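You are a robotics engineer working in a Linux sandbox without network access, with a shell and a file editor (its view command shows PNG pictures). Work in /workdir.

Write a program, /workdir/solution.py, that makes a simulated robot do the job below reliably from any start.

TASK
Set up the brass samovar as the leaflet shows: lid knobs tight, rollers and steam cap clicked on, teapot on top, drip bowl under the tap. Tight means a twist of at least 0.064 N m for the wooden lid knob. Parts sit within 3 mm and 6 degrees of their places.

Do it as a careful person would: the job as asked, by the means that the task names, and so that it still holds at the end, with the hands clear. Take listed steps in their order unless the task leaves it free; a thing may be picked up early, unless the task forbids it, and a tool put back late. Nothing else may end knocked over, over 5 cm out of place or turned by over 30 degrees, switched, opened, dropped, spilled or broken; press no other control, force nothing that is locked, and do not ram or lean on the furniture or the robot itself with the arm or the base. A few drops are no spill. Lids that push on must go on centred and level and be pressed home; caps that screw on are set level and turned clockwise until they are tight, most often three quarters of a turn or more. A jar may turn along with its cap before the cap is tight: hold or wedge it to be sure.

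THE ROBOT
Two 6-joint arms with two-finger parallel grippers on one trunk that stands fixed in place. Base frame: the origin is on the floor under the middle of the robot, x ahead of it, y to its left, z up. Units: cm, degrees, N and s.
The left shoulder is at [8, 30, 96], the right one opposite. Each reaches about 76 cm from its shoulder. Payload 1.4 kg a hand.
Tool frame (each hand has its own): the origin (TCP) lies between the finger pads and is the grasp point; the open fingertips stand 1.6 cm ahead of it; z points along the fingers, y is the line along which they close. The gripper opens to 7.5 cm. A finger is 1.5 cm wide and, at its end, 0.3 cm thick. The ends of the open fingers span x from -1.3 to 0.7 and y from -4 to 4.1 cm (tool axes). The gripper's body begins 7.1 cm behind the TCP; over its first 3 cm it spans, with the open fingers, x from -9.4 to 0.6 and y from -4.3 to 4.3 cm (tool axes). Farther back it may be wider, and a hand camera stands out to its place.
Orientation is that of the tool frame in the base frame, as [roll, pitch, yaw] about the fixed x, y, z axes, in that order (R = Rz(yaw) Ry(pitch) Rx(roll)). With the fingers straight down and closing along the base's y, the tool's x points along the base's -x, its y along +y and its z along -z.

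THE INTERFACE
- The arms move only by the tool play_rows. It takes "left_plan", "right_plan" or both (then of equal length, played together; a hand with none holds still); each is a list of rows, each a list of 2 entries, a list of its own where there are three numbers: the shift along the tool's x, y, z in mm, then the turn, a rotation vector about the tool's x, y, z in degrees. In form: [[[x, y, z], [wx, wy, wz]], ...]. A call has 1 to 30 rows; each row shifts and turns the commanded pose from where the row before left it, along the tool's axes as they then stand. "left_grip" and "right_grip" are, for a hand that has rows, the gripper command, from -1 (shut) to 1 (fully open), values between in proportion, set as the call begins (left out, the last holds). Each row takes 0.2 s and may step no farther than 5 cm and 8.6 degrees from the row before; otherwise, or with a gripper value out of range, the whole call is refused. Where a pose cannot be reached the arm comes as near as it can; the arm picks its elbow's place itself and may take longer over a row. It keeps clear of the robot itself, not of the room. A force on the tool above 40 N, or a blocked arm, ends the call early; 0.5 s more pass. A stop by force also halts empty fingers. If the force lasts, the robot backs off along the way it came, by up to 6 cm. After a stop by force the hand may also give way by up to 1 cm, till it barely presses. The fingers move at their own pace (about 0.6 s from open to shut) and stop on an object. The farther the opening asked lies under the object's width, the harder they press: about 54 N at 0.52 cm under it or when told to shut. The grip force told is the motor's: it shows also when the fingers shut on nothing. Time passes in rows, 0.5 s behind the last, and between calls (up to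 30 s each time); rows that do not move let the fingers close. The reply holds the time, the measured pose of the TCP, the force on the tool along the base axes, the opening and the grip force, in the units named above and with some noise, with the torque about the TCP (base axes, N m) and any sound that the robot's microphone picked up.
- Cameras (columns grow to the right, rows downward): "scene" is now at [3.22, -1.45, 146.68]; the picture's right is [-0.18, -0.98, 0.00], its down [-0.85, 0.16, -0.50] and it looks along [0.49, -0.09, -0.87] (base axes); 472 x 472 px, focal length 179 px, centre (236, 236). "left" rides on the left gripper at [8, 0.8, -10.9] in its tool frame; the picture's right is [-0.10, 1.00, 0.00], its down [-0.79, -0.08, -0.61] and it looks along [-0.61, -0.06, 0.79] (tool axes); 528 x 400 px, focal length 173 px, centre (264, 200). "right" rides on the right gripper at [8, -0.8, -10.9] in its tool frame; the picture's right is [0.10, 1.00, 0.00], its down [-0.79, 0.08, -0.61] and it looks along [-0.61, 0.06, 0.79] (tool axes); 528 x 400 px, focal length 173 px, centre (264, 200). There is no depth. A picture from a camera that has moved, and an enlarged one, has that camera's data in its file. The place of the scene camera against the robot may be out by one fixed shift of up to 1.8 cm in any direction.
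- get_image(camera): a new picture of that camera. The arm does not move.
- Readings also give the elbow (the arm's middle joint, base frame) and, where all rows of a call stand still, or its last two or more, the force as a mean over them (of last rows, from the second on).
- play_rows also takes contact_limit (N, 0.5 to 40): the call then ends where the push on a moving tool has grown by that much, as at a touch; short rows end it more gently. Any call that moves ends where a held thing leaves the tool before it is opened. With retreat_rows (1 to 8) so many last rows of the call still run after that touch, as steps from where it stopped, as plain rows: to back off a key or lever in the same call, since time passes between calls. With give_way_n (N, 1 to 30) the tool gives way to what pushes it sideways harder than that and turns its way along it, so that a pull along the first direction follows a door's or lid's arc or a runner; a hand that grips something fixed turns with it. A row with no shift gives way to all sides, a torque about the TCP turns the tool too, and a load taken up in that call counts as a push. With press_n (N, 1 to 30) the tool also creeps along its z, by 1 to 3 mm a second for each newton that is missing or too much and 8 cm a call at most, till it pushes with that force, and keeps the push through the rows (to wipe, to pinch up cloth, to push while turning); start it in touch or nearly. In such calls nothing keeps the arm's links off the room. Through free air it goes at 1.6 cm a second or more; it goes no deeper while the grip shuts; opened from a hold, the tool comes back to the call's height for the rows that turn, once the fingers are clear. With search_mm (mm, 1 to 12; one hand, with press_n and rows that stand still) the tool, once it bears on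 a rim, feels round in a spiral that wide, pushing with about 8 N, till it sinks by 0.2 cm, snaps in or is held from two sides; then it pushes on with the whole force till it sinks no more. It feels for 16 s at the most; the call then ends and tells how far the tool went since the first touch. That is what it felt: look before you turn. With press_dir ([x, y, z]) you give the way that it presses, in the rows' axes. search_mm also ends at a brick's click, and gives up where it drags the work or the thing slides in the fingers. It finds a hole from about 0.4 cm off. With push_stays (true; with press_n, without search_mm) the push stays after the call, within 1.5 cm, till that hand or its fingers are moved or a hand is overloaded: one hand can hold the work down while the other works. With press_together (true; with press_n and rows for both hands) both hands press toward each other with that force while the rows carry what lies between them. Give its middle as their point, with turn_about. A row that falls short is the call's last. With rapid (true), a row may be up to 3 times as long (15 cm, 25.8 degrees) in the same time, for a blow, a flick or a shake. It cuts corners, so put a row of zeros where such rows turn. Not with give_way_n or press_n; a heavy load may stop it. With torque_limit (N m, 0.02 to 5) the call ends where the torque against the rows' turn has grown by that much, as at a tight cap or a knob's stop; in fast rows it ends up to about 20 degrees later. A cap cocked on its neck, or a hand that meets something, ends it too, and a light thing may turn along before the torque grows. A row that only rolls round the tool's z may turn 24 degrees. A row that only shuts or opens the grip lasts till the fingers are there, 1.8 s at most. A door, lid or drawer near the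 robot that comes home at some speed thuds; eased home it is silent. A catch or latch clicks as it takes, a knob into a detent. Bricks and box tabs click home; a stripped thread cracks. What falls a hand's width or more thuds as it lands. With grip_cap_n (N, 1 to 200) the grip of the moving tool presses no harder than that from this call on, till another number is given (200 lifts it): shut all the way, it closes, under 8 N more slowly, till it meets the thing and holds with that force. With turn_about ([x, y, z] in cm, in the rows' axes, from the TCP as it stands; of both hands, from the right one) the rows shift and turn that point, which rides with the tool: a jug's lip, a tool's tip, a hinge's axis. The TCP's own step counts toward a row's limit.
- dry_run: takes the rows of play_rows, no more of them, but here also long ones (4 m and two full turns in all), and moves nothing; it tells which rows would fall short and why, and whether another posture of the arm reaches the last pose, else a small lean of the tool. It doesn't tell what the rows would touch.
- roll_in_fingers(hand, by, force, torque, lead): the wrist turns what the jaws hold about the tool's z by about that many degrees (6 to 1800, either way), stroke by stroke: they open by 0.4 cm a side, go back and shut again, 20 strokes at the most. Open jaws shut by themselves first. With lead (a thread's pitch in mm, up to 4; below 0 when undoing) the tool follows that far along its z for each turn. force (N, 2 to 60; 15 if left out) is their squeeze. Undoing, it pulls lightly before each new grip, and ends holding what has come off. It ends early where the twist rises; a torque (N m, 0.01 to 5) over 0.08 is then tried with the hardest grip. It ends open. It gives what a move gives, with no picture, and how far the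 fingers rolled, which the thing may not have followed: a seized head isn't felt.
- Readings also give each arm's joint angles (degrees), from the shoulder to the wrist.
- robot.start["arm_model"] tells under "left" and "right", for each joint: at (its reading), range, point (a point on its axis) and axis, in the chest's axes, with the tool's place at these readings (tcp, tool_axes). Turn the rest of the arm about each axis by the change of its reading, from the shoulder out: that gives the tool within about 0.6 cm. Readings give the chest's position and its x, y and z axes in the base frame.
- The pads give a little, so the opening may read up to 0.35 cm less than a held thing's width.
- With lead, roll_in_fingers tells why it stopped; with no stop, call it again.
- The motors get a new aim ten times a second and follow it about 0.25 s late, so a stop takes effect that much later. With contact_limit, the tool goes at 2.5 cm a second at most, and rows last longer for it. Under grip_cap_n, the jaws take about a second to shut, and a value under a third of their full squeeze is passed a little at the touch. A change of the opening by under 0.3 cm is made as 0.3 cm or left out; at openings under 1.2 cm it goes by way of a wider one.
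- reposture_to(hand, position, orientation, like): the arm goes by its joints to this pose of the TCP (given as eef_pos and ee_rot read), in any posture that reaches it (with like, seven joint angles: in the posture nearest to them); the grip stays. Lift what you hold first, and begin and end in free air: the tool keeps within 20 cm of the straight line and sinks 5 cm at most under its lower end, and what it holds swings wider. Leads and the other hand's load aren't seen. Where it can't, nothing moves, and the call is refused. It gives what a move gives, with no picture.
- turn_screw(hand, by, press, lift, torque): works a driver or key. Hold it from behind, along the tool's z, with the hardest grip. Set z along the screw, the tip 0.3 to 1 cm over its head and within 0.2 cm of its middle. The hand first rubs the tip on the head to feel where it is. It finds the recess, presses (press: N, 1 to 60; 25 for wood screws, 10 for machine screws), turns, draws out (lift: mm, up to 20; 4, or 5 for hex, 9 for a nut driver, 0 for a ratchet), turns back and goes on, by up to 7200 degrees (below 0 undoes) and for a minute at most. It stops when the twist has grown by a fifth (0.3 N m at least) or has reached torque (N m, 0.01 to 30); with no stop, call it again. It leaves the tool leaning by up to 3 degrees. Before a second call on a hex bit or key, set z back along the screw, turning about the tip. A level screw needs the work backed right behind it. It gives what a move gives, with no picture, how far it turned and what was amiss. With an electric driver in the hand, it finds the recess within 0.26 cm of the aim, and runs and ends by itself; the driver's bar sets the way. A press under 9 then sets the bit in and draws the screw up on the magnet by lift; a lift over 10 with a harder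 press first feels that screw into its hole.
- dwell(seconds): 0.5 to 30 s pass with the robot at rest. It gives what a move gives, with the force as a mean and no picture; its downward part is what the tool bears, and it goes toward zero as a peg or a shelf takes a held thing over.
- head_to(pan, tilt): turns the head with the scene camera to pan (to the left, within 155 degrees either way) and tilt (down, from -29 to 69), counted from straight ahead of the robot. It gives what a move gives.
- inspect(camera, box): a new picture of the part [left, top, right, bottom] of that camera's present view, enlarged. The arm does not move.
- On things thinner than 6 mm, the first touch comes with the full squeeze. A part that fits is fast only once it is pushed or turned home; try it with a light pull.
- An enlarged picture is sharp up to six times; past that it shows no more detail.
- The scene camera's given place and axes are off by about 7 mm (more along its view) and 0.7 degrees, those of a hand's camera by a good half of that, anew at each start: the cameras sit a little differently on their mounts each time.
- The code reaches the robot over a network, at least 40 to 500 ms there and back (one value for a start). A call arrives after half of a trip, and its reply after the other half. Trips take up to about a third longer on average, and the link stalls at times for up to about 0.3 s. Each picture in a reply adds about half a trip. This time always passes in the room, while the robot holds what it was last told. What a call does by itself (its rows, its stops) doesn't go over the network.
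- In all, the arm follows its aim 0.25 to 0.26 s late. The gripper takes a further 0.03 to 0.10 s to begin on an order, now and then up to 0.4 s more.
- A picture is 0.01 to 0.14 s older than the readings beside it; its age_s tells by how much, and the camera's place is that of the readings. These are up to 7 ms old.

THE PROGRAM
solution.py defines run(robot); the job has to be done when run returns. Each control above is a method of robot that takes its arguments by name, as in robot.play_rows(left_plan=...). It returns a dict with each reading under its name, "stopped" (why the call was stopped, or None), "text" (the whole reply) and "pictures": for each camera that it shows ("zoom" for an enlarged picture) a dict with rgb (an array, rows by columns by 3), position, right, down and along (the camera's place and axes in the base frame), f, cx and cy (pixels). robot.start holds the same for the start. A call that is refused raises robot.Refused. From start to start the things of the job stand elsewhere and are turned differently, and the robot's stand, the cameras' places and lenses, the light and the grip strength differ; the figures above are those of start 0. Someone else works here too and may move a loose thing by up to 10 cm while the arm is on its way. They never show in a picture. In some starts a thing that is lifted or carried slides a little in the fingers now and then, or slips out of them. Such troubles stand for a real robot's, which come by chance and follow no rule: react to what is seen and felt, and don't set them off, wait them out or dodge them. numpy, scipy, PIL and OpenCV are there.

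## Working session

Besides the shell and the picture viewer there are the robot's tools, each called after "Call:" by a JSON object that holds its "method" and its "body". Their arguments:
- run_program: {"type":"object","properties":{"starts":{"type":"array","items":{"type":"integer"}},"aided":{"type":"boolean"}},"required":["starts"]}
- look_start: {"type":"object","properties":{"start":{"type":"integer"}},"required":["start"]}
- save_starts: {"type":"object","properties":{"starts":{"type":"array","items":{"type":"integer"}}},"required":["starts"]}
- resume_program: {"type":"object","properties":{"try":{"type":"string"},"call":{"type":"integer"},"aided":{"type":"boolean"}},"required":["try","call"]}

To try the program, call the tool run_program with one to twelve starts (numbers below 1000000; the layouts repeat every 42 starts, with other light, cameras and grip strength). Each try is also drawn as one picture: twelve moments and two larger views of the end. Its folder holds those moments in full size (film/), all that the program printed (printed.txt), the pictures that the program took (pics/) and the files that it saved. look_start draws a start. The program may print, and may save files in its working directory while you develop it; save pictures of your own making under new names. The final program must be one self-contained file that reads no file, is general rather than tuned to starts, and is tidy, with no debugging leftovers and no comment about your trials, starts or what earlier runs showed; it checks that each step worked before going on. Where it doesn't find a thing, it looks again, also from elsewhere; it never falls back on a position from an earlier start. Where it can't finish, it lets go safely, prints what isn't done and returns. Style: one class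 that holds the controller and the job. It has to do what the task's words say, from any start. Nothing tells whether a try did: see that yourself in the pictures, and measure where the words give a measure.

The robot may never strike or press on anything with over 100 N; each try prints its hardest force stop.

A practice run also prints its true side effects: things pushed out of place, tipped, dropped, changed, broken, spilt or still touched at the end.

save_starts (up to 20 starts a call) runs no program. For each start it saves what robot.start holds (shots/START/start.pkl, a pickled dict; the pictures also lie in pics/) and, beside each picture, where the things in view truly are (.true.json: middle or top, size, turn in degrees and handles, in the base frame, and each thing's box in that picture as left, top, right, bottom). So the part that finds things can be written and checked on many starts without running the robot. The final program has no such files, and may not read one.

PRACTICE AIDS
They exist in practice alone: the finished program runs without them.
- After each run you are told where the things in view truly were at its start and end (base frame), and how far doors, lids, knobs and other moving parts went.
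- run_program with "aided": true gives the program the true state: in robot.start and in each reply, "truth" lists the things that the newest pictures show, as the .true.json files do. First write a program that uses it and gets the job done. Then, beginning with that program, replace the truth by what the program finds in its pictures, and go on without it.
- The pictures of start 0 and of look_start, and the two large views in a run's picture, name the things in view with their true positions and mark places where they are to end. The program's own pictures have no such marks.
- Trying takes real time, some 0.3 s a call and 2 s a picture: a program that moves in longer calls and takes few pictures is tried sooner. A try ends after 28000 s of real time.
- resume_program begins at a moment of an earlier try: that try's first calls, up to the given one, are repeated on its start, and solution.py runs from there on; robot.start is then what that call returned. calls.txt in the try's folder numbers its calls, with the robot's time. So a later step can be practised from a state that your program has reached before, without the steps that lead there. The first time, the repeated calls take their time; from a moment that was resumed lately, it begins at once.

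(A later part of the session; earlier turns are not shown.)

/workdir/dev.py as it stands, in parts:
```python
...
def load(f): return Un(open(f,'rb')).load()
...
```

```bash
cd /workdir; cat tp.py | head -50; cat dry.py | head -80; sed -n '/^class Grip/,$p' src/c_parts.py
```

```text
"""offline planner test on true layouts"""
from dv import *
def world(s):
    J=blank();tr=truth(s);g=lambda n:[t for t in tr if n in t['name']]
    t=g('charcoal')[0];J.samovar=Frame(upright((*t['centre'][:2],74),t['yaw']+90)@pose((3.4,0,0)),SAMOVAR)
    J.boards=[Frame(upright((*g(n)[0]['centre'][:2],74),g(n)[0]['yaw']),sh) for n,sh in(('cutting',CUTTING_BOARD),('green',GREEN_BOARD))]
    b=J.boards[0].T[:3,3];J.table=Frame(pose((b[0]-16,J.samovar.T[1,3],74)),TABLE);J.leaflet=Frame(pose(b+[21,5,0]),LEAFLET)
    seen=set()
    for t in tr:
        k=NAMES.get(t['name'])
        if not k:continue
        tilt=90 if k is ROLLER else t['tilt'] if t['tilt']>60 else 0
        c=np.array(t['centre']);c[2]=J.floor(c)
        J.parts.append(Part(k,shifted(k.resting(tilt,t['yaw']-90),c)))
    for a in J.arms:a.moved_to(np.array([-69,0,90,80,90,0.]));a.opened_to(7.5)
    return J
def desc(J,arm,T):
    return f"az{heading(T[:3,2]):4.0f} t{angle_between(T[:3,2],-Z):3.0f}"
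if __name__=='__main__':
  for s in [int(a) for a in sys.argv[1:]]:
    J=world(s);print('==',s,J.samovar.T[:2,3]);t0=time.time();out=''
    for seat in SEATS:
        c=[p for p in J.parts if p.kind is seat.kind and not p.seat]
        if not c:
            p=Part(seat.kind,J.goal(seat));p.seat=seat;J.parts.append(p);out+=f' {seat.name}:-';continue
        p=c[0];out+=f' | {seat.name}:';t1=time.time()
        for leg in range(4):
            cost,arm,hold,tool,stop=J.plan(p,seat)
            out+=f" {arm.name[0].upper()}{cost:.1f}t{angle_between(tool[:3,2],-Z):.0f}"
            if stop is None or cost>1e3:break
            p.T=stop
        p.T=J.goal(seat);p.seat=seat
    print(out,round(time.time()-t0),'s')
"""dry.py S... : the whole job on true layouts with a kinematic stand-in for the robot (tests planning only). S>=100: layout S%20 with jittered parts"""
from tp import *
import dv,traceback
class Dry(SamovarJob):
    def follow(s,arm,corners,pace=3,opening=None,push=0*Z,lead=1,free=True):
        if np.isnan(corners).any(): raise Failed('out of reach')
        for q in corners:
            path=np.linspace(arm.q,q,12);g=min(x.min() for x in s.clearance(arm,path,arm.width,s.obstacles()))
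            if g<-.25 and arm.width>arm.gw+.1:s.out+=f'[hit {g:.1f} {traceback.extract_stack()[-2].name}]'
            arm.moved_to(q)
        if opening:arm.opened_to(opening)
        s.n+=1
    def drive(s,arm,path,opening=None,**k): arm.moved_to(path[-1]);s.n+=1
    def route(s,arm,goal):
        t=time.time();r=super().route(arm,goal);t=time.time()-t
        if t>2 or len(r)>3:s.out+=f'[r{len(r)} {t:.0f}s]'
        return r
    def viewpoint(s,*a):
        r=super().viewpoint(*a)
        if r is None:s.out+='[noview]'
        return r
    def put_down(s,arm,stop=None):
        p=arm.held;super().put_down(arm,stop);k=p.kind;t=angle_between(p.T[:3,2],Z);r=min(k.rests+k.falls,key=lambda r:abs(r-t+{'drip bowl':25,'flue cap':12,'teapot lid':12}.get(k.name,0)));m=p.middle
        M=min((shifted(k.resting(r,y),[m[0],m[1],s.floor(m)]) @ tw for y in np.arange(0,360,3) for tw in (k.twins if k.period==180 else [np.eye(4)])),key=lambda T:norm(rotvec(T@inv(p.T))) if k.period else angle_between(T[:3,2],p.T[:3,2]))
        p.T=shifted(M,Z*RANDOM.normal()*.04);s.out+='v' if stop is not None else f'(easy {t:.0f})'
    def resync(s,arm):pass
    def register(s,arm,*a):pass
    def track_samovar(s):pass
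    def sight(s,arm,part):pass
    def check_hold(s,arm):
        if not hasattr(arm.held,'j'): arm.held.j=1;arm.held.T=pose(Z*arm.grasp.depth)@untwist(RANDOM.normal(size=6)*[.15,0,.15,1,2,1])@pose(-Z*arm.grasp.depth)@arm.held.T
    def watch(s,arm,seat):pass
    def examine(s,part): s.look_at(apply(part.T,part.shape.surface[::40]),(40,60),(19,25));part.examined=True
    def pick(s,arm,part,hold,tool):
        s.w=arm.gw=part.kind.grips[hold].width;s.out+=f' {arm.name[0].upper()}{s.cost:.1f}t{angle_between(tool[:3,2],-Z):.0f}';part.__dict__.pop('j',0);return super().pick(arm,part,hold,tool)
    def plan(s,*a):
        r=super().plan(*a);s.cost=r[0];return r
    def grip(s,arm,opening,force=200): arm.opened_to(opening or s.w)
    def insert(s,arm,seat):
        for h in (seat.rims[0]+HOVER,0): s.follow(arm,[arm.reach(s.seat_tool(arm,seat,h)[0])])
        s.out+=f'>e{arm.q[2]:.0f}'
    def click(s,arm,seat):pass
    def centred(s,part,slack): [s.park(a) for a in s.arms];return True
    def sits(s,part,slack):return True
    def turn_home(s,part): s.out+=' th';s.w=part.kind.grips[0].width;[setattr(a,'gw',s.w) for a in s.arms];super().turn_home(part)
    def tighten(s,knob):
        arm,st=s.stroke(knob);s.out+=f' st{arm.name[0]}{5*len(st)}';arm.gw=2.15;s.hover(arm,shifted(st[len(st)//2],s.goal(knob.seat)[:3,3]),TURNING.opening,2.5);knob.fast=True
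        p=knob.parent;p.move(turned(np.eye(4),-Z*12,p.middle));p.checked=False;knob.T=knob.seat.T
    def do_step(s,seat):
        if not s.seated(seat):s.out+=f' |{SEATS.index(seat)}'
        super().do_step(seat)
    def recover(s,seat):
        for arm in sorted(s.arms,key=lambda a:bool(a.held)):s.clear_hand(arm,seat.kind)
    def report(s,t): s.out+=f' !!{t}' if isinstance(t,Failed) else traceback.format_exc()
    def open_seats(s): return [x for x in super().open_seats() if ONLY is None or SEATS.index(x) in ONLY]
dv.TRIES=7
ONLY=eval(os.environ.get('ONLY','None'))
def job(S):
    import io,contextlib
    J=world(S%20);J.__class__=Dry;J.out='';J.n=0;t0=time.time();R=np.random.default_rng(S)
    for a in J.arms: a.camera.T=inv(a.links(J.first_readings[a])[6])@camera_pose(J.robot.start['pictures'][a.name]);a.gw=0
    J.robot.Refused=KeyError
    if S>=100:
        for p in J.parts: p.move(turned(np.eye(4),Z*R.uniform(0,360)*(p.kind is not ROLLER and p.kind is not TEAPOT),p.middle))
    for k in set(KINDS):
        while sum(p.kind is k for p in J.parts)<KINDS.count(k): J.parts.append(Part(k,shifted(k.resting(k.stops[0],0),[30,J.samovar.T[1,3]+5,74])))
    if ONLY:
        for seat in SEATS[:min(ONLY)]:
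            p=[p for p in J.parts if p.kind is seat.kind and not p.seat][0];p.T=J.goal(seat);p.set(seat,J.carrier(seat))
    if os.environ.get('FALL'):
        seat=SEATS[ONLY[0]];p=[p for p in J.parts if p.kind is seat.kind and not p.seat][0];J.scene=J.obstacles(p)
        while 1:
            c=np.r_[J.samovar.T[:2,3]+R.uniform([-22,-25],[4,25]),0];c[2]=J.floor(c)
            if J.scene.query(c+[[0,0,1],[0,0,3],[0,0,6]])[0].min()>p.shape.reach+.3 and c[0]>24 and J.floor(c,3)==J.floor(c,-3):break
        p.T=shifted(p.kind.resting(float(os.environ['FALL']),R.uniform(0,360)),c);J.out+=str(c[:2].round())
    with contextlib.redirect_stdout(io.StringIO()) as f: J.run()
    return f'{S} {J.samovar.T[:2,3].round()}{J.out} :: {f.getvalue().strip()[:60]} {time.time()-t0:.0f}s'
if __name__=='__main__':
    from multiprocessing import Pool
    for r in Pool(min(os.cpu_count(),8)).imap(job,[int(a) for a in sys.argv[1:]]):print(r,flush=True)
class Grip:
    """A way to pinch a part: where, along which line, how wide it is there and how far up the fingers.

    Where there is little to take hold of, the fingertips sink a little further, till they touch.
    """

    def __init__(self, middle, closing, width, depth=1.1, spare=1.5, cost=0.0, sink=0.0):
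        self.middle, self.closing, self.width = np.array(middle, float), closing, width
        self.depth, self.opening, self.cost, self.sink = depth, min(width + spare, 7.5), cost, sink

    def tool(self, pitch, side):
        """The tool's pose in the part's frame, leaning by the pitch from the part's axis."""
        y = side * self.closing
        R = turn(-pitch * y) @ np.c_[np.cross(y, -Z), y, -Z]
        return pose(self.middle, R) @ pose((0.03, 0, -self.depth))


class Kind:
    """A kind of part.

    rests are the tilts at which it is usually found, falls those at which it may lie after a fall, and stops
    those at which it may be let go, the best first. period is the turn about its axis that leaves it the
    same (0: any). A hold is a grip with a pose of the tool; twins are moves that leave the part the same.
    """

    def __init__(self, name, colour, shape, grips, rests=(0,), falls=(), stops=(0,), period=0, reversible=False):
        self.name, self.colour, self.shape, self.period, self.reversible = name, colour, shape, period, reversible
        self.rests, self.falls, self.stops = rests, falls, stops
        self.lead = shape.middle if reversible else np.zeros(3)
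        self.twins = spins(np.arange(0, 360, period or 15))
        if reversible:
            self.twins = np.vstack([self.twins, turned(np.eye(4), 180 * X, shape.middle) @ self.twins])
        pitches = np.arange(-180, 180, 7.5) if len(rests + falls) > 1 else np.arange(-30, 91, 5) + rests[0]
        holds = [(grip, spin @ grip.tool(pitch, side)) for grip in grips for pitch in pitches
                 for spin in spins(np.arange(0, 360, 15) if period == 360 else [0])
                 for side in ((1, -1) if grip.middle[:2].any() else (1,))]
        self.grips, self.tools = [grip for grip, _ in holds], np.array([tool for _, tool in holds])

    def resting(self, tilt, yaw):
        """Its pose at rest, with its middle over the origin."""
        R = turn(Z * yaw) @ turn(Y * tilt)
        return pose((R @ -self.shape.middle) * [1, 1, 0] - Z * (self.shape.cloud @ R[2]).min(), R)

    def nearest(self, T, other):
        """Of the poses that look like T, the one that is turned least from the other."""
        T = min(T @ self.twins, key=lambda twin: norm(rotvec(twin @ inv(other))))
        return T if self.period else pose(T[:3, 3], turn(swing(other[:3, 2], T[:3, 2])) @ other[:3, :3])

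    def yaws(self, tilt, step):
        """The turns that make it look different at this tilt."""
        return np.arange(0, (self.period or 1) if tilt % 180 == 0 else 180 if self.reversible else 360, step)


def lathe(spacing, *profile):
    return Shape(spacing).lathe(profile)


ROLLER = Kind('handle roller', 'wood', lathe(
    0.15, (0, 0), (0.22, 0), (0.22, 0.6), (0.68, 0.6), (0.85, 1.7), (0.85, 4.6), (0.68, 5.7), (0.22, 5.7),
    (0.22, 6.3), (0, 6.3)), [Grip((0, 0, 3.15), Y, 1.7, 1.15)], rests=(90,), stops=(90,), reversible=True)
KEY = Kind('tap key', 'brass', key_shape(), [
    Grip((0, 0, 4.6), X, 0.42, 0.6, 2), Grip((0, 0, 4.07), Y, 3.66, 0.4, cost=0.7),
    Grip((0, 0, 4.07), Y, 3.66, 1.25, cost=2, sink=0.2), Grip((0, 0, 1.1), Y, 1.25, spare=1.2, cost=1)],
    rests=(99, 0), stops=(99,), period=180)
LID = Kind('ring lid', 'brass', lid_shape(), [Grip((0, 0, 2.15), Y, 5.4)], period=360)
KNOB = Kind('lid knob', 'wood', lathe(
    0.1, (0.25, 0), (0.77, 0), (0.77, 0.29), (0.56, 0.5), (0.98, 0.85), (1.1, 1.83), (0.85, 2.27), (0, 2.42)),
    [Grip((0, 0, 1.5), Y, 2.15, spare=1)], rests=(0, 87, 180), stops=(0, 87))
TURNING = Grip((0, 0, 2.0), Y, 2.15, 1.0, 1.0)
STEAM_CAP = Kind('steam cap', 'brass', lathe(0.1, (0.4, 0), (0.75, 0), (0.75, 1), (0.52, 1.39), (0, 1.5)),
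                 [Grip((0, 0, 0.9), Y, 1.5)], rests=(0, 90), falls=(180,), stops=(0, 90))
FLUE_CAP = Kind('flue cap', 'brass', lathe(
    0.13, (0, 0), (1.65, 0), (1.65, 0.6), (2.26, 0.6), (2.26, 0.85), (1.25, 1.15), (0.4, 1.4), (0.4, 1.62), (0.77, 1.65),
    (0.77, 2.22), (0.55, 2.44), (0, 2.5)), [Grip((0, 0, 2.15), Y, 1.55), Grip((0, 0, 0.72), Y, 4.5, 0.8, cost=2)],
    falls=(137,), stops=(0, 60))
CROWN = Kind('crown', 'brass', lathe(
    0.25, (2.75, 0), (2.96, 0), (2.96, 4.46), (3.68, 5.21), (3.68, 6), (3.33, 6), (3.33, 5.34), (2.75, 5.34), (2.75, 0)),
    [Grip((3.5, 0, 6.15), X, 0.37, spare=0.7, sink=0.25), Grip((0, 0, 1.4), Y, 5.92, 0.9, cost=2)],
    falls=(82, 180), stops=(0, 20, 82))
TEAPOT = Kind('teapot', 'china', teapot_shape(), [Grip((0, 0, 6.7), Y, 5.1)], period=360)
TEAPOT_LID = Kind('teapot lid', 'china', lathe(
    0.13, (0, 0), (2, 0), (2, 0.6), (2.62, 0.6), (2.62, 0.78), (1.31, 1.32), (0.41, 1.46), (0.41, 1.85), (0.71, 1.9),
    (0.71, 2.53), (0.5, 2.72), (0, 2.8)), [Grip((0, 0, 2.3), Y, 1.42), Grip((0, 0, 0.69), Y, 5.22, 0.8, cost=2)],
    falls=(137,), stops=(0, 60))
BOWL = Kind('drip bowl', 'brass', lathe(
    0.2, (0, 0), (1.7, 0), (1.7, 0.25), (2.67, 1.45), (2.9, 3), (2.71, 3), (2.47, 1.5), (1.5, 0.35), (0, 0.35)),
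    [Grip((0, 0, 2.6), Y, 5.8), Grip((2.78, 0, 2.8), X, 0.2, cost=0.5)], falls=(180,), stops=(0, 60, 100))
KINDS = (LID, TEAPOT, CROWN, BOWL, TEAPOT_LID, FLUE_CAP, ROLLER, ROLLER, KEY, KNOB, KNOB, STEAM_CAP)
```

```bash
cd /workdir; python3 - <<'E'
from PIL import Image, ImageDraw
import glob,os
fs=[f for f in sorted(glob.glob('runs/045_start21/pics/*.png')) if ('left' in f or 'right' in f) and int(os.path.basename(f)[:3])>560]
print(len(fs),[os.path.basename(f) for f in fs])
ims=[Image.open(f).resize((380,288)) for f in fs][:30]
W=5
M=Image.new('RGB',(380*W,288*((len(ims)+W-1)//W)))
for k,i in enumerate(ims):
    ImageDraw.Draw(i).text((3,3),os.path.basename(fs[k]),fill='yellow'); M.paste(i,((k%W)*i.width,(k//W)*i.height))
M.save('tmp/b.png')
E
```

```text
28 ['581_right.png', '595_right.png', '608_left.png', '622_right.png', '633_right.png', '646_left.png', '660_right.png', '673_left.png', '703_right.png', '716_left.png', '730_right.png', '742_right.png', '755_left.png', '769_right.png', '782_left.png', '812_right.png', '825_left.png', '837_left.png', '847_left.png', '857_left.png', '867_left.png', '890_right.png', '903_left.png', '916_right.png', '927_right.png', '941_left.png', '954_right.png', '967_left.png']
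```

View /workdir/tmp/b.png

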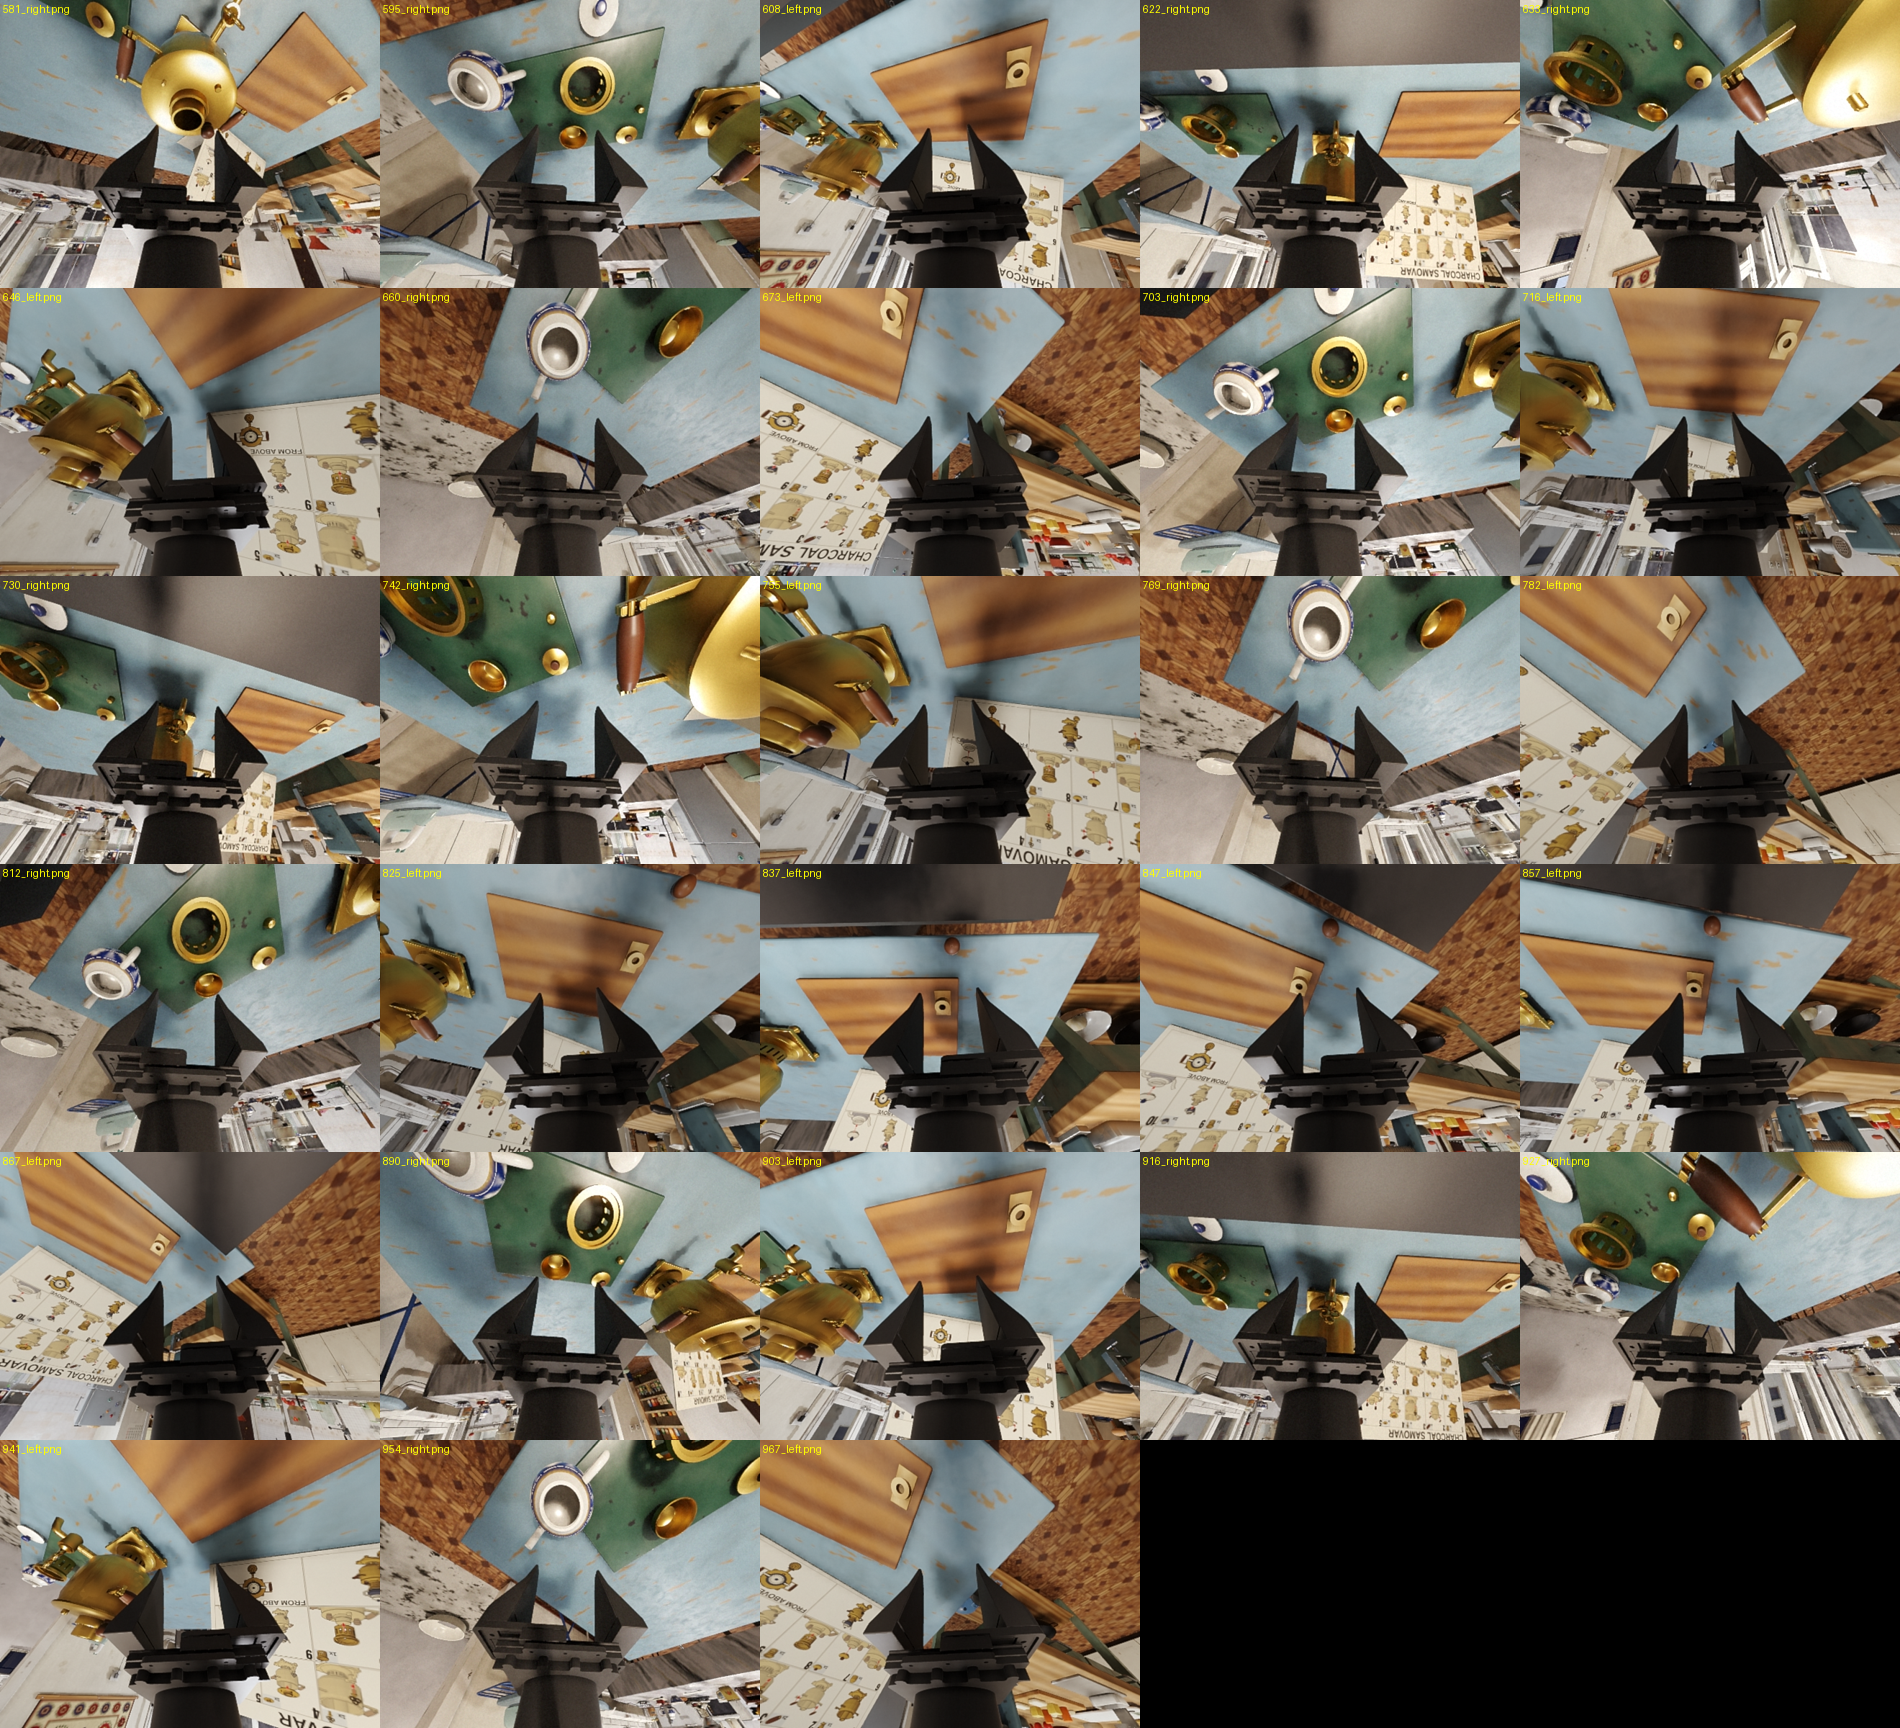

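Call:
{"method": "save_starts", "body": {"starts": [21]}}

```text
shots/21: start.pkl, pics/000_scene.true.json, pics/000_right.true.json, pics/000_left.true.json
```

```bash
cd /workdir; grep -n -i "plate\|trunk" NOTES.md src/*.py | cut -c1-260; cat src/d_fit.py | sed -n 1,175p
```

```text
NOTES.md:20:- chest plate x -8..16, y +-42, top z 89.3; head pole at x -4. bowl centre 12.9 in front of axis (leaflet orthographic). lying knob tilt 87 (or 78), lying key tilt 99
src/i_plan.py:12:        """How far spheres are from the things, the furniture and the robot's trunk (2 cm at most).

# ---------------------------------------------------------------- fitting shapes to pictures

class Frame:
    """A pose that a fit may adjust: of a thing, a hand or a camera, carried by its parent."""

    def __init__(self, T, shape=None, parent=None):
        self.T, self.shape, self.parent = T.copy(), shape, parent

    @property
    def world(self):
        return self.T if self.parent is None else self.parent.world @ self.T

    @property
    def middle(self):
        return apply(self.world, self.shape.middle)

    def move(self, M):
        """Makes a move that is given in the base frame."""
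        self.T = self.T @ inv(self.world) @ M @ self.world

    def carried_by(self, frame):
        return frame is self or (self.parent is not None and self.parent.carried_by(frame))


class Part(Frame):
    """A part of the job: loose, held (a hand is its parent) or set on a seat (its carrier is).

    setbacks are, for each arm and hold, a cost that grows with each try, so that others get their turn.
    A knob has been turned by so many degrees, and has shown so many signs of stalling.
    """

    def __init__(self, kind, T):
        super().__init__(T, kind.shape)
        self.kind, self.seat, self.setbacks = kind, None, np.zeros((2, len(kind.tools)))
        self.examined = self.checked = self.fast = self.moved_aside = False
        self.turned = self.stalls = 0

    def attach(self, parent):
        self.T, self.parent = self.world if parent is None else inv(parent.world) @ self.world, parent

    def set(self, seat, carrier):
        self.attach(carrier)
        self.seat, self.checked, self.fast = seat, False, seat.fixing != 'screw'
        self.turned = self.stalls = 0

    def unset(self):
        self.attach(None)
        self.seat, self.examined = None, False


def hidden_by(things, eye, points):
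    hidden = np.zeros(len(points), bool)
    for thing in things if len(points) else []:
        local = inv(thing.world)
        hidden |= thing.shape.hides(apply(local, eye), apply(local, points))
    return hidden


class Picture:
    """One picture, the frame of its camera, and the things whose edges or bulk show in it."""

    def __init__(self, data, camera, things=(), screens=()):
        self.rgb, self.f = data['rgb'], data['f']
        self.centre = np.array([data['cx'], data['cy']]) - 0.5
        self.size = np.array(self.rgb.shape[1::-1])
        self.camera, self.things, self.screens = camera, list(things), list(screens)
        self.cast = data.get('cast', np.zeros(2))
        self.smooth, self.maps = cv2.GaussianBlur(self.rgb.astype(np.float32), (0, 0), 0.9), {}
        # Edges are taken from the root of the brightness, so that those of dark things count too.
        lifted = cv2.GaussianBlur(24 * np.sqrt(self.rgb + np.float32(10)), (0, 0), 1.1)
        gx, gy = (cv2.Sobel(lifted, cv2.CV_32F, *d, scale=1 / 8) for d in ((1, 0), (0, 1)))
        self.tensor = np.dstack([(gx * gx).sum(2), (gx * gy).sum(2), (gy * gy).sum(2)])
        self.grain = 2 + 2 * np.sqrt(np.median((self.tensor[..., 0] + self.tensor[..., 2])[::4, ::4]))

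    def cut(self, middle, radius, things, scale=1):
        """The part of the picture about a place, with other things in it."""
        pixel, depth = self.project(middle)
        low, high = (np.clip(pixel + k * radius * self.f / depth, [0, 0] + 8 * (k > 0) * np.ones(2), self.size - 8 * (k < 0))
                     .astype(int) for k in (-1, 1))
        high -= (high - low) % scale
        rgb = cv2.resize(self.rgb[low[1]:high[1], low[0]:high[0]], tuple((high - low) // scale), interpolation=cv2.INTER_AREA)
        cx, cy = (self.centre + 0.5 - low) / scale
        return Picture(dict(rgb=rgb, f=self.f / scale, cx=cx, cy=cy, cast=self.cast), self.camera, things,
                       self.things + self.screens)

    def project(self, points):
        local = apply(inv(self.camera.world), points)
        return local[..., :2] / np.maximum(local[..., 2:], 1e-3) * self.f + self.centre, local[..., 2]

    def ray(self, pixel):
        return self.camera.world[:3, :3] @ unit(np.r_[(np.asarray(pixel) - self.centre) / self.f, 1])

    def holds(self, pixels, border=2):
        return ((pixels > border) & (pixels < self.size - 1 - border)).all(-1)

    def sample(self, image, points):
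        """The image's values where the points show, for those in the picture."""
        pixels = self.project(points)[0]
        u, v = np.round(np.clip(pixels, 0, self.size - 1)).astype(int).T
        return (image[v, u].T * self.holds(pixels)).T

    @cached_property
    def chroma(self):
        return -np.diff(np.log(self.smooth + 8)).astype(np.float32)

    def coloured(self, colour):
        red, yellow = np.moveaxis(self.chroma - self.cast, -1, 0)
        if colour == 'brass':
            return (yellow > 0.3 + 1.1 * np.maximum(red, 0)) & (red > -0.15)
        if colour == 'wood':
            return (red > 0.2) & (yellow < 0.95 * red)
        return (red > -0.07) & (red < 0.2) & (yellow < 0.3)

    def hidden(self, points, but=None):
        things = [thing for thing in dict.fromkeys(self.things + self.screens) if thing is not but]
        return hidden_by(things, self.camera.world[:3, 3], points)

    def edges(self, thing):
        """The thing's visible edge points: place, pixel, outward pixel normal, depth, outline or not."""
        T, eye = thing.world, self.camera.world[:3, 3]
        points, tangents, normals, outline = thing.shape.edges(apply(inv(T), eye))
        points, tangents, normals = apply(T, points), tangents @ T[:3, :3].T, normals @ T[:3, :3].T
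        pixels, depth = self.project(points)
        along = self.project(points + 0.01 * tangents)[0] - pixels
        keep = self.holds(pixels) & (depth > 2) & (norm(along, axis=1) * depth > 0.002 * self.f)
        index = np.flatnonzero(keep)
        index = index[~self.hidden(points[index] + 0.03 * normals[index])]
        # One point for every few pixels is enough.
        index = index[np.unique((pixels[index] // 3) @ [1, 1000], return_index=True)[1]]
        side = unit(along[index, ::-1] * [1, -1])
        outward = self.project(points[index] + 0.01 * normals[index])[0] - pixels[index]
        side *= np.where((side * outward).sum(1) < 0, -1, 1)[:, None]
        return points[index], pixels[index], side, depth[index], outline[index]

    def _strength(self, tensor, normals):
        xx, xy, yy = np.moveaxis(tensor, -1, 0)
        nx, ny = normals[..., 0], normals[..., 1]
        square = np.maximum(xx * nx * nx + 2 * xy * nx * ny + yy * ny * ny, 0)
        return np.maximum(np.sqrt(square) - 1.5 * np.sqrt(np.maximum(xx + yy - square, 0)), 0)

    def peaks(self, pixels, normals, span):
        """Edge peaks along each normal: their offsets in pixels and their weights from 0 to 1."""
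        steps = np.arange(-span - 1, span + 2)
        grid = (pixels[:, None] + steps[:, None] * normals[:, None]).astype(np.float32)
        g = self._strength(cv2.remap(self.tensor, grid, None, cv2.INTER_LINEAR), normals[:, None])
        left, mid, right = g[:, :-2], g[:, 1:-1], g[:, 2:]
        offsets = steps[1:-1] + np.clip(0.5 * (right - left) / (2 * mid - left - right + 1e-6), -0.5, 0.5)
        return offsets, np.where((mid >= left) & (mid > right), mid ** 2 / (mid ** 2 + self.grain ** 2), 0)

    def edge_maps(self, slack):
        """Edge weight in each of 12 directions, spread by the slack in pixels."""
        slack = int(round(slack))
        if slack not in self.maps:
            maps = []
            for angle in np.arange(12) * np.pi / 12:
                g = self._strength(self.tensor, np.array([np.cos(angle), np.sin(angle)], np.float32))
                g = g * g / (g * g + (1.5 * self.grain) ** 2)
                if slack:
                    g = cv2.dilate(g, cv2.getStructuringElement(cv2.MORPH_ELLIPSE, (2 * slack + 1,) * 2))
                    g = cv2.GaussianBlur(g, (0, 0), 0.6 * slack)
                maps.append(g - 0.6 * cv2.blur(g, (8 * slack + 15,) * 2))
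            self.maps[slack] = np.array(maps, np.float32)
        return self.maps[slack]

    def support(self, thing, within=1.5):
        """How well the picture bears out the thing's edges, from 0 to 1, and how many were tried."""
        _, pixels, normals, depth, outline = self.edges(thing)
        if not len(pixels):
            return 0.0, 0
        within = np.maximum(within, 0.03 * self.f / depth)[:, None]
        offsets, weights = self.peaks(pixels, normals, int(within.max()) + 2)
        best = (weights * np.exp(-0.5 * (offsets / within) ** 2)).max(1)
        return float(np.average(best, weights=np.where(outline, 1, 0.4))), len(pixels)
```

```bash
cd /workdir; cat src/b_shape.py; sed -n '1,/^class Grip/p' src/c_parts.py
```

```text
# ---------------------------------------------------------------- shapes

class Shape:
    """A solid made of turned pieces and convex blocks; it tells where its edges show."""

    def __init__(self, spacing):
        self.spacing = spacing
        self.cones, self.blocks = np.zeros((0, 9)), []
        self.creases, self.sides = np.zeros((0, 14)), np.zeros((0, 16))
        self.cloud = np.zeros((0, 3))

    def _count(self, length):
        return int(np.ceil(length / self.spacing))

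    def lathe(self, profile, at=(0, 0, 0), axis=Z, rims=True):
        """A turned piece. The profile of (radius, height) runs up the outside, then inward."""
        profile, at, axis = np.array(profile, float), np.array(at, float), unit(axis)
        steps = np.diff(profile, axis=0)
        normals = unit(steps[:, ::-1] * [1, -1])
        e1, e2 = across(axis)
        for (r, h), step, n in zip(profile, steps, normals):
            rise = step[1] if abs(step[1]) > 1e-3 else 1e-3
            self.cones = np.vstack([self.cones, np.r_[at + h * axis, axis, rise, r, step[0] / rise]])
            if n[0] > 0.05:
                count = self._count(norm(step))
                rows = [np.r_[at + (h + k * step[1]) * axis, axis, r + k * step[0], n, step, side, 0, 0, 0, 0]
                        for k in (np.arange(count) + 0.5) / count for side in (-1, 1)]
                self.sides = np.vstack([self.sides, rows])
        for (r, h), n1, n2 in zip(profile[1:], normals, normals[1:]):
            if not rims or n1[0] * n2[1] - n1[1] * n2[0] <= 0:
                continue
            angles = np.linspace(0, 2 * np.pi, max(12, self._count(2 * np.pi * r)), endpoint=False)
            out = np.outer(np.cos(angles), e1) + np.outer(np.sin(angles), e2)
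            rows = np.c_[at + h * axis + r * out, np.cross(axis, out), n1[0] * out + n1[1] * axis,
                         n2[0] * out + n2[1] * axis, np.full(len(out), n1 @ n2 < 0.72), np.zeros(len(out))]
            self.creases = np.vstack([self.creases, rows])
        for a, b in zip(profile, profile[1:]):
            for r, h in np.linspace(a, b, self._count(norm(b - a)) + 1):
                angles = np.linspace(0, 2 * np.pi, 1 + self._count(2 * np.pi * r), endpoint=False)[:, None]
                self.cloud = np.vstack([self.cloud, at + h * axis + r * (np.cos(angles) * e1 + np.sin(angles) * e2)])
        return self

    def tube(self, points, radii):
        points = np.array(points, float)
        radii = np.broadcast_to(radii, len(points))
        for a, b, ra, rb in zip(points, points[1:], radii, radii[1:]):
            self.lathe([(ra, 0), (rb, norm(b - a))], a, b - a, rims=False)
        return self

    def block(self, points, edges=True):
        """The convex hull of the points."""
        points = np.array(points, float)
        hull = ConvexHull(points)
        self.blocks.append(np.unique(hull.equations.round(5), axis=0))
        for a, b, c in points[hull.simplices]:
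            n = self._count(min(max(norm(b - a), norm(c - a)), 40 * self.spacing))
            u, v = np.triu_indices(n + 1)
            self.cloud = np.vstack([self.cloud, a + np.outer(u, b - a) / n + np.outer(n - v, c - a) / n])
        pairs = [(i, j) for i, near in enumerate(hull.neighbors) for j in near if j > i]
        for i, j in pairs if edges else []:
            n1, n2 = hull.equations[[i, j], :3]
            a, b = points[np.intersect1d(hull.simplices[i], hull.simplices[j])]
            count = self._count(norm(b - a))
            if n1 @ n2 < 0.999:
                rows = [np.r_[a + k * (b - a), unit(b - a), n1, n2, n1 @ n2 < 0.72, 0]
                        for k in (np.arange(count) + 0.5) / count]
                self.creases = np.vstack([self.creases, rows])
        return self

    def box(self, xs, ys, zs, edges=True):
        return self.block(list(itertools.product(xs, ys, zs)), edges)

    @cached_property
    def middle(self):
        return (self.cloud.min(0) + self.cloud.max(0)) / 2

    @cached_property
    def reach(self):
        return norm(self.cloud - self.middle, axis=1).max() + 0.05

    @cached_property
    def surface(self):
        """Points spread evenly over the solid."""
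        return self.cloud[np.unique(np.floor(self.cloud / (0.7 * self.spacing)), axis=0, return_index=True)[1]]

    def edges(self, eye):
        """Points, tangents and outward normals of the edges that face the eye, and which are outlines."""
        c, s = self.creases, self.sides
        facing = [((eye - c[:, :3]) * c[:, k:k + 3]).sum(1) > 0 for k in (6, 9)]
        outline = facing[0] != facing[1]
        shown = outline | (facing[0] & (c[:, 12] > 0))
        axis, to_eye = s[:, 3:6], eye - s[:, :3]
        height = (to_eye * axis).sum(1)
        level = to_eye - height[:, None] * axis
        cos = (s[:, 7] * s[:, 6] - s[:, 8] * height) / (s[:, 7] * norm(level, axis=1) + 1e-9)
        sin = np.sqrt(np.clip(1 - cos ** 2, 0, 1)) * s[:, 11]
        out = cos[:, None] * unit(level) + sin[:, None] * np.cross(axis, unit(level))
        keep = np.r_[shown, np.abs(cos) < 0.98]
        return (np.vstack([c[:, :3], s[:, :3] + s[:, 6:7] * out])[keep],
                np.vstack([c[:, 3:6], unit(s[:, 9:10] * out + s[:, 10:11] * axis)])[keep],
                np.vstack([unit(c[:, 6:9] + c[:, 9:12]), s[:, 7:8] * out + s[:, 8:9] * axis])[keep],
                np.r_[outline, np.ones(len(s), bool)][keep])

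    def hides(self, eye, points):
        """Which of the points the solid hides from the eye."""
        hidden = np.zeros(len(points), bool)
        middle, reach = self.middle, self.reach
        rays = points - eye
        along = np.clip(rays @ (middle - eye) / (rays ** 2).sum(1), 0, 1)
        near = norm(eye + along[:, None] * rays - middle, axis=1) < reach
        rays, hit = rays[near], np.zeros(near.sum(), bool)
        if not len(rays):
            return hidden
        with np.errstate(divide='ignore', invalid='ignore'):
            if len(self.cones):
                offset, axis = eye - self.cones[:, :3], self.cones[:, 3:6]
                rise, radius, slope = self.cones[:, 6:].T
                h0, dh = (offset * axis).sum(1), rays @ axis.T
                r0, dr = radius + slope * h0, slope * dh
                a = (rays ** 2).sum(1)[:, None] - dh ** 2 - dr ** 2
                b = rays @ offset.T - h0 * dh - r0 * dr
                root = np.sqrt(b * b - a * ((offset ** 2).sum(1) - h0 ** 2 - r0 ** 2))
                for t in ((-b - root) / a, (-b + root) / a):
                    k = (h0 + t * dh) / rise
                    hit |= ((t > 0) & (t < 1) & (k >= 0) & (k <= 1)).any(1)
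            for planes in self.blocks:
                rate = rays @ planes[:, :3].T + 1e-12
                t = -(planes[:, :3] @ eye + planes[:, 3]) / rate
                hit |= np.where(rate < 0, t, 0).max(1).clip(0) < np.where(rate > 0, t, 1).min(1).clip(None, 1)
        hidden[near] = hit
        return hidden



# ---------------------------------------------------------------- the things of the job
# A part's origin is the middle of its foot. The samovar's tap and the lid's vent point along -x.

def samovar_shape():
    shape = Shape(0.3).box((-5.42, 5.42), (-5.42, 5.42), (1.3, 1.9))
    shape.lathe([(4.4, 1.9), (4.4, 2.58), (2.78, 3.24), (2.78, 5.28), (2.95, 5.84), (5.22, 6.66), (6.55, 8.49),
                 (6.76, 12.04), (6.58, 15.35), (6.12, 16.86), (6.53, 17.13), (6.53, 17.23), (5.92, 17.23), (5.92, 9),
                 (2.18, 9), (2.18, 20.5), (1.88, 20.64), (1.81, 20.64), (1.81, 9)])
    for sx, sy in itertools.product((-1, 1), repeat=2):
        xs = (2.61 * sx, 3.05 * sx)
        shape.box(xs, (5.6 * sy, 10.08 * sy), (14.11, 14.67))
        shape.box(xs, (9.73 * sy, 10.08 * sy), (14.67, 15.37)).box(xs, (8.73 * sy, 9.08 * sy), (14.67, 15.37))
    shape.lathe([(0, 6.86), (0.72, 6.86), (1.08, 7.3), (1.08, 9.64), (0.65, 9.64), (0.65, 7.4)], (-9.82, 0, 0))
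    shape.tube([(-6, 0, 8.22), (-9.2, 0, 8.22)], 0.62)
    return shape.tube([(-10.8, 0, 8.22), (-12.02, 0, 8.22), (-12.4, 0, 7.57), (-12.87, 0, 6.06)], 0.47)


def lid_shape():
    shape = Shape(0.25).lathe([(5.4, 0), (5.64, 0), (5.64, 0.5), (6.6, 0.5), (6.6, 0.8), (4.5, 1.1), (2.7, 1.3),
                               (2.7, 2.21), (2.59, 2.44), (2.27, 2.44), (2.27, 0.6), (5.4, 0.6)])
    shape.spacing = 0.13
    for y in (-4.61, 4.61):
        shape.lathe([(0.23, 1.1), (0.23, 1.96), (0.16, 2.06), (0, 2.06)], (0, y, 0))
    return shape.lathe([(0.4, 1.1), (0.4, 1.75), (0.32, 1.87), (0, 1.87)], (-4.63, 0, 0))


def key_shape():
    shape = Shape(0.15).lathe([(0, 0), (0.34, 0), (0.47, 0.27), (0.47, 2.1), (0.84, 2.1), (0.84, 2.29), (0.36, 2.53),
                               (0.25, 3.4), (0, 3.4)])
    a = np.arange(13) * np.pi / 6
    for y, z in ((-0.92, 4.07), (0.92, 4.07), (0, 5.2)):
        shape.tube(np.c_[0 * a, y + 0.7 * np.cos(a), z + 0.7 * np.sin(a)], 0.21)
    return shape


def teapot_shape():
    shape = Shape(0.25).lathe([(0, 0), (2.65, 0), (2.65, 0.62), (3.9, 1.8), (4.33, 2.98), (3.7, 5.07), (2.3, 5.98),
                               (2.52, 6.58), (2.56, 6.8), (2.2, 6.8), (2.1, 6.1), (3.8, 3), (0, 0.5)])
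    handle = (3.25, 5.09), (5.3, 5.61), (6.32, 5.48), (7.08, 4.02), (6.26, 3.13), (4.22, 2.16)
    shape.tube([(0, -y, z) for y, z in handle], 0.4)
    return shape.tube([(0, 3.86, 2.41), (0, 5.43, 3.5), (0, 6.07, 5.32), (0, 7.32, 6.66)], 0.56)


def cutting_board_shape():
    shape = Shape(0.5).box((-9.95, 9.95), (-13.95, 13.95), (0.05, 0.92)).box((-8, -3), (9.85, 12.65), (1, 1.4))
    shape.spacing = 0.25
    return shape.lathe([(1.3, 1.4), (1.3, 2.6), (0.6, 2.6), (0.6, 1.4)], (-5.5, 11.25, 0))


# A finger's cross-sections in the tool frame: z, from x, to x, from y, to y.
FINGER_SECTIONS = np.array([(-5, -7.78, 0.58, 0.29, 2.28), (-3.2, -4.84, 0.56, 0.21, 1.54), (-1.3, -2.91, 0.54, 0, 0.75),
                            (1.15, -1.02, 0.55, 0, 0.28), (1.6, -0.5, 0.47, 0, 0.26)])


def finger_spheres():
    spheres = []
    for z in (1.46, 1.1, 0.6, 0, -0.7, -1.5, -2.5, -3.7, -5.1):
        x0, x1, y0, y1 = (np.interp(z, FINGER_SECTIONS[:, 0], column) for column in FINGER_SECTIONS.T[1:])
        r = (y1 - y0) / 2
        spheres += [(x, y0 + r, z, r) for x in np.linspace(x0 + r, x1 - r, 5)]
    return np.array(spheres)


def finger_shape(side):
    shape = Shape(0.2)
    for pair in zip(FINGER_SECTIONS, FINGER_SECTIONS[1:]):
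        shape.block([(x, side * y, s[0]) for s in pair for x in s[1:3] for y in s[3:]])
    c = shape.creases
    shape.creases = c[((abs(c[:, 5]) > 0.1) | (c[:, 2] > 1.59)) & (c[:, 12] > 0)]
    return shape


SAMOVAR, CUTTING_BOARD = samovar_shape(), cutting_board_shape()
BOARD_HALF = np.array([10, 14])
GREEN_BOARD = Shape(0.5).box((-9.92, 9.92), (-13.92, 13.92), (0.05, 0.92))
TABLE_SIZE, TABLE_HEIGHT = np.array([80.0, 121.6]), 74.0
TABLE = Shape(1.5).box((0, TABLE_SIZE[0]), (-TABLE_SIZE[1] / 2, TABLE_SIZE[1] / 2), (-3, -0.12))
LEAFLET = Shape(1).block([(x, y, z) for x, z in ((0, 0), (15.3, 26.5), (19.3, 0)) for y in (-21, 21)])
FINGERS = finger_shape(-1), finger_shape(1)
PALM = Shape(3).box((-10, 1), (-6.2, 6.2), (-9.3, -5), False).box((-7.4, -1.4), (-3, 3), (-21, -9), False)
FOREARM = Shape(5).block([(x, y, z + k) for x, z in ((-3, 0), (27, 6)) for y in (-4, 4) for k in (-4, 4)], False)
WRIST = Shape(5).box((0, 11), (-3.5, 3.5), (-3.5, 10), False)


class Grip:
```

```bash
cd /workdir; for n in 837 847 857 825; do python3 -c "
import json;d=json.load(open('runs/045_start21/pics/${n}_left.json'));print($n,{k:d[k] for k in d if k in('position','along','down','f')})"; done; python3 - <<'E'
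import json,glob,numpy as np,os
# hand pictures taken from below the plate's top that face the plate
out=[]
for f in glob.glob('runs/04[25]_start*/pics/*_left.json')+glob.glob('runs/04[25]_start*/pics/*_right.json'):
    if 'true' in f: continue
    d=json.load(open(f));p=np.array(d['position'])
    if p[2]>90.5: continue
    best=0
    for y in range(-40,41,10):
        v=np.array([16,y,88])-p;z=v@d['along']
        if z>3 and abs(v@d['right'])<1.4*z and -1.1*z<v@d['down']<0.1*z: best+=1
    if best: out.append((best,round(p[2],1),p.round().tolist(),f))
for o in sorted(out,reverse=True)[:8]:print(o)
E
```

```text
837 {'position': [16.77, 37.77, 95.42], 'down': [0.8702, 0.0036, 0.4927], 'along': [0.4922, -0.0492, -0.8691], 'f': 173.4}
847 {'position': [16.47, 35.77, 95.13], 'down': [0.7379, 0.2839, 0.6124], 'along': [0.5639, 0.2392, -0.7904], 'f': 173.4}
857 {'position': [15.7, 36.77, 94.85], 'down': [0.7592, 0.1109, 0.6414], 'along': [0.638, 0.0678, -0.7671], 'f': 173.4}
825 {'position': [22.44, 26.42, 99.39], 'down': [0.7805, 0.204, 0.591], 'along': [0.6047, -0.0056, -0.7965], 'f': 173.4}
(7, np.float64(86.5), [34.0, 37.0, 86.0], 'runs/042_start60/pics/1523_left.json')
(7, np.float64(83.0), [39.0, 35.0, 83.0], 'runs/042_start8/pics/1143_left.json')
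(6, np.float64(89.7), [32.0, -40.0, 90.0], 'runs/045_start20/pics/222_right.json')
(6, np.float64(87.9), [47.0, 19.0, 88.0], 'runs/045_start28/pics/1118_left.json')
(6, np.float64(87.2), [45.0, 25.0, 87.0], 'runs/045_start27/pics/1078_left.json')
(6, np.float64(85.8), [31.0, -55.0, 86.0], 'runs/045_start23/pics/938_right.json')
(6, np.float64(83.4), [45.0, 35.0, 83.0], 'runs/045_start22/pics/1240_left.json')
(6, np.float64(82.9), [39.0, -36.0, 83.0], 'runs/042_start60/pics/1614_right.json')
```

```bash
cd /workdir; python3 - <<'E'
from PIL import Image, ImageDraw
import json,numpy as np
fs=['runs/042_start60/pics/1523_left','runs/042_start8/pics/1143_left','runs/045_start23/pics/938_right','runs/042_start60/pics/1614_right']
M=Image.new('RGB',(1900,1440))
for k,f in enumerate(fs):
    d=json.load(open(f+'.json'));im=Image.open(f+'.png').resize((950,720),Image.LANCZOS);s=1.8;D=ImageDraw.Draw(im)
    for z,c in((89.3,'red'),(87.3,'yellow'),(85.3,'cyan')):
        for y in range(-42,43,6):
            v=np.array([16,y,z])-d['position'];w=v@d['along']
            if w>2:
                u,t=s*(d['cx']+d['f']*(v@d['right'])/w),s*(d['cy']+d['f']*(v@d['down'])/w);D.ellipse([u-1.5,t-1.5,u+1.5,t+1.5],fill=c)
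    M.paste(im,(k%2*950,k//2*720))
M.save('tmp/b.png')
E
```

```text
(no output)
```

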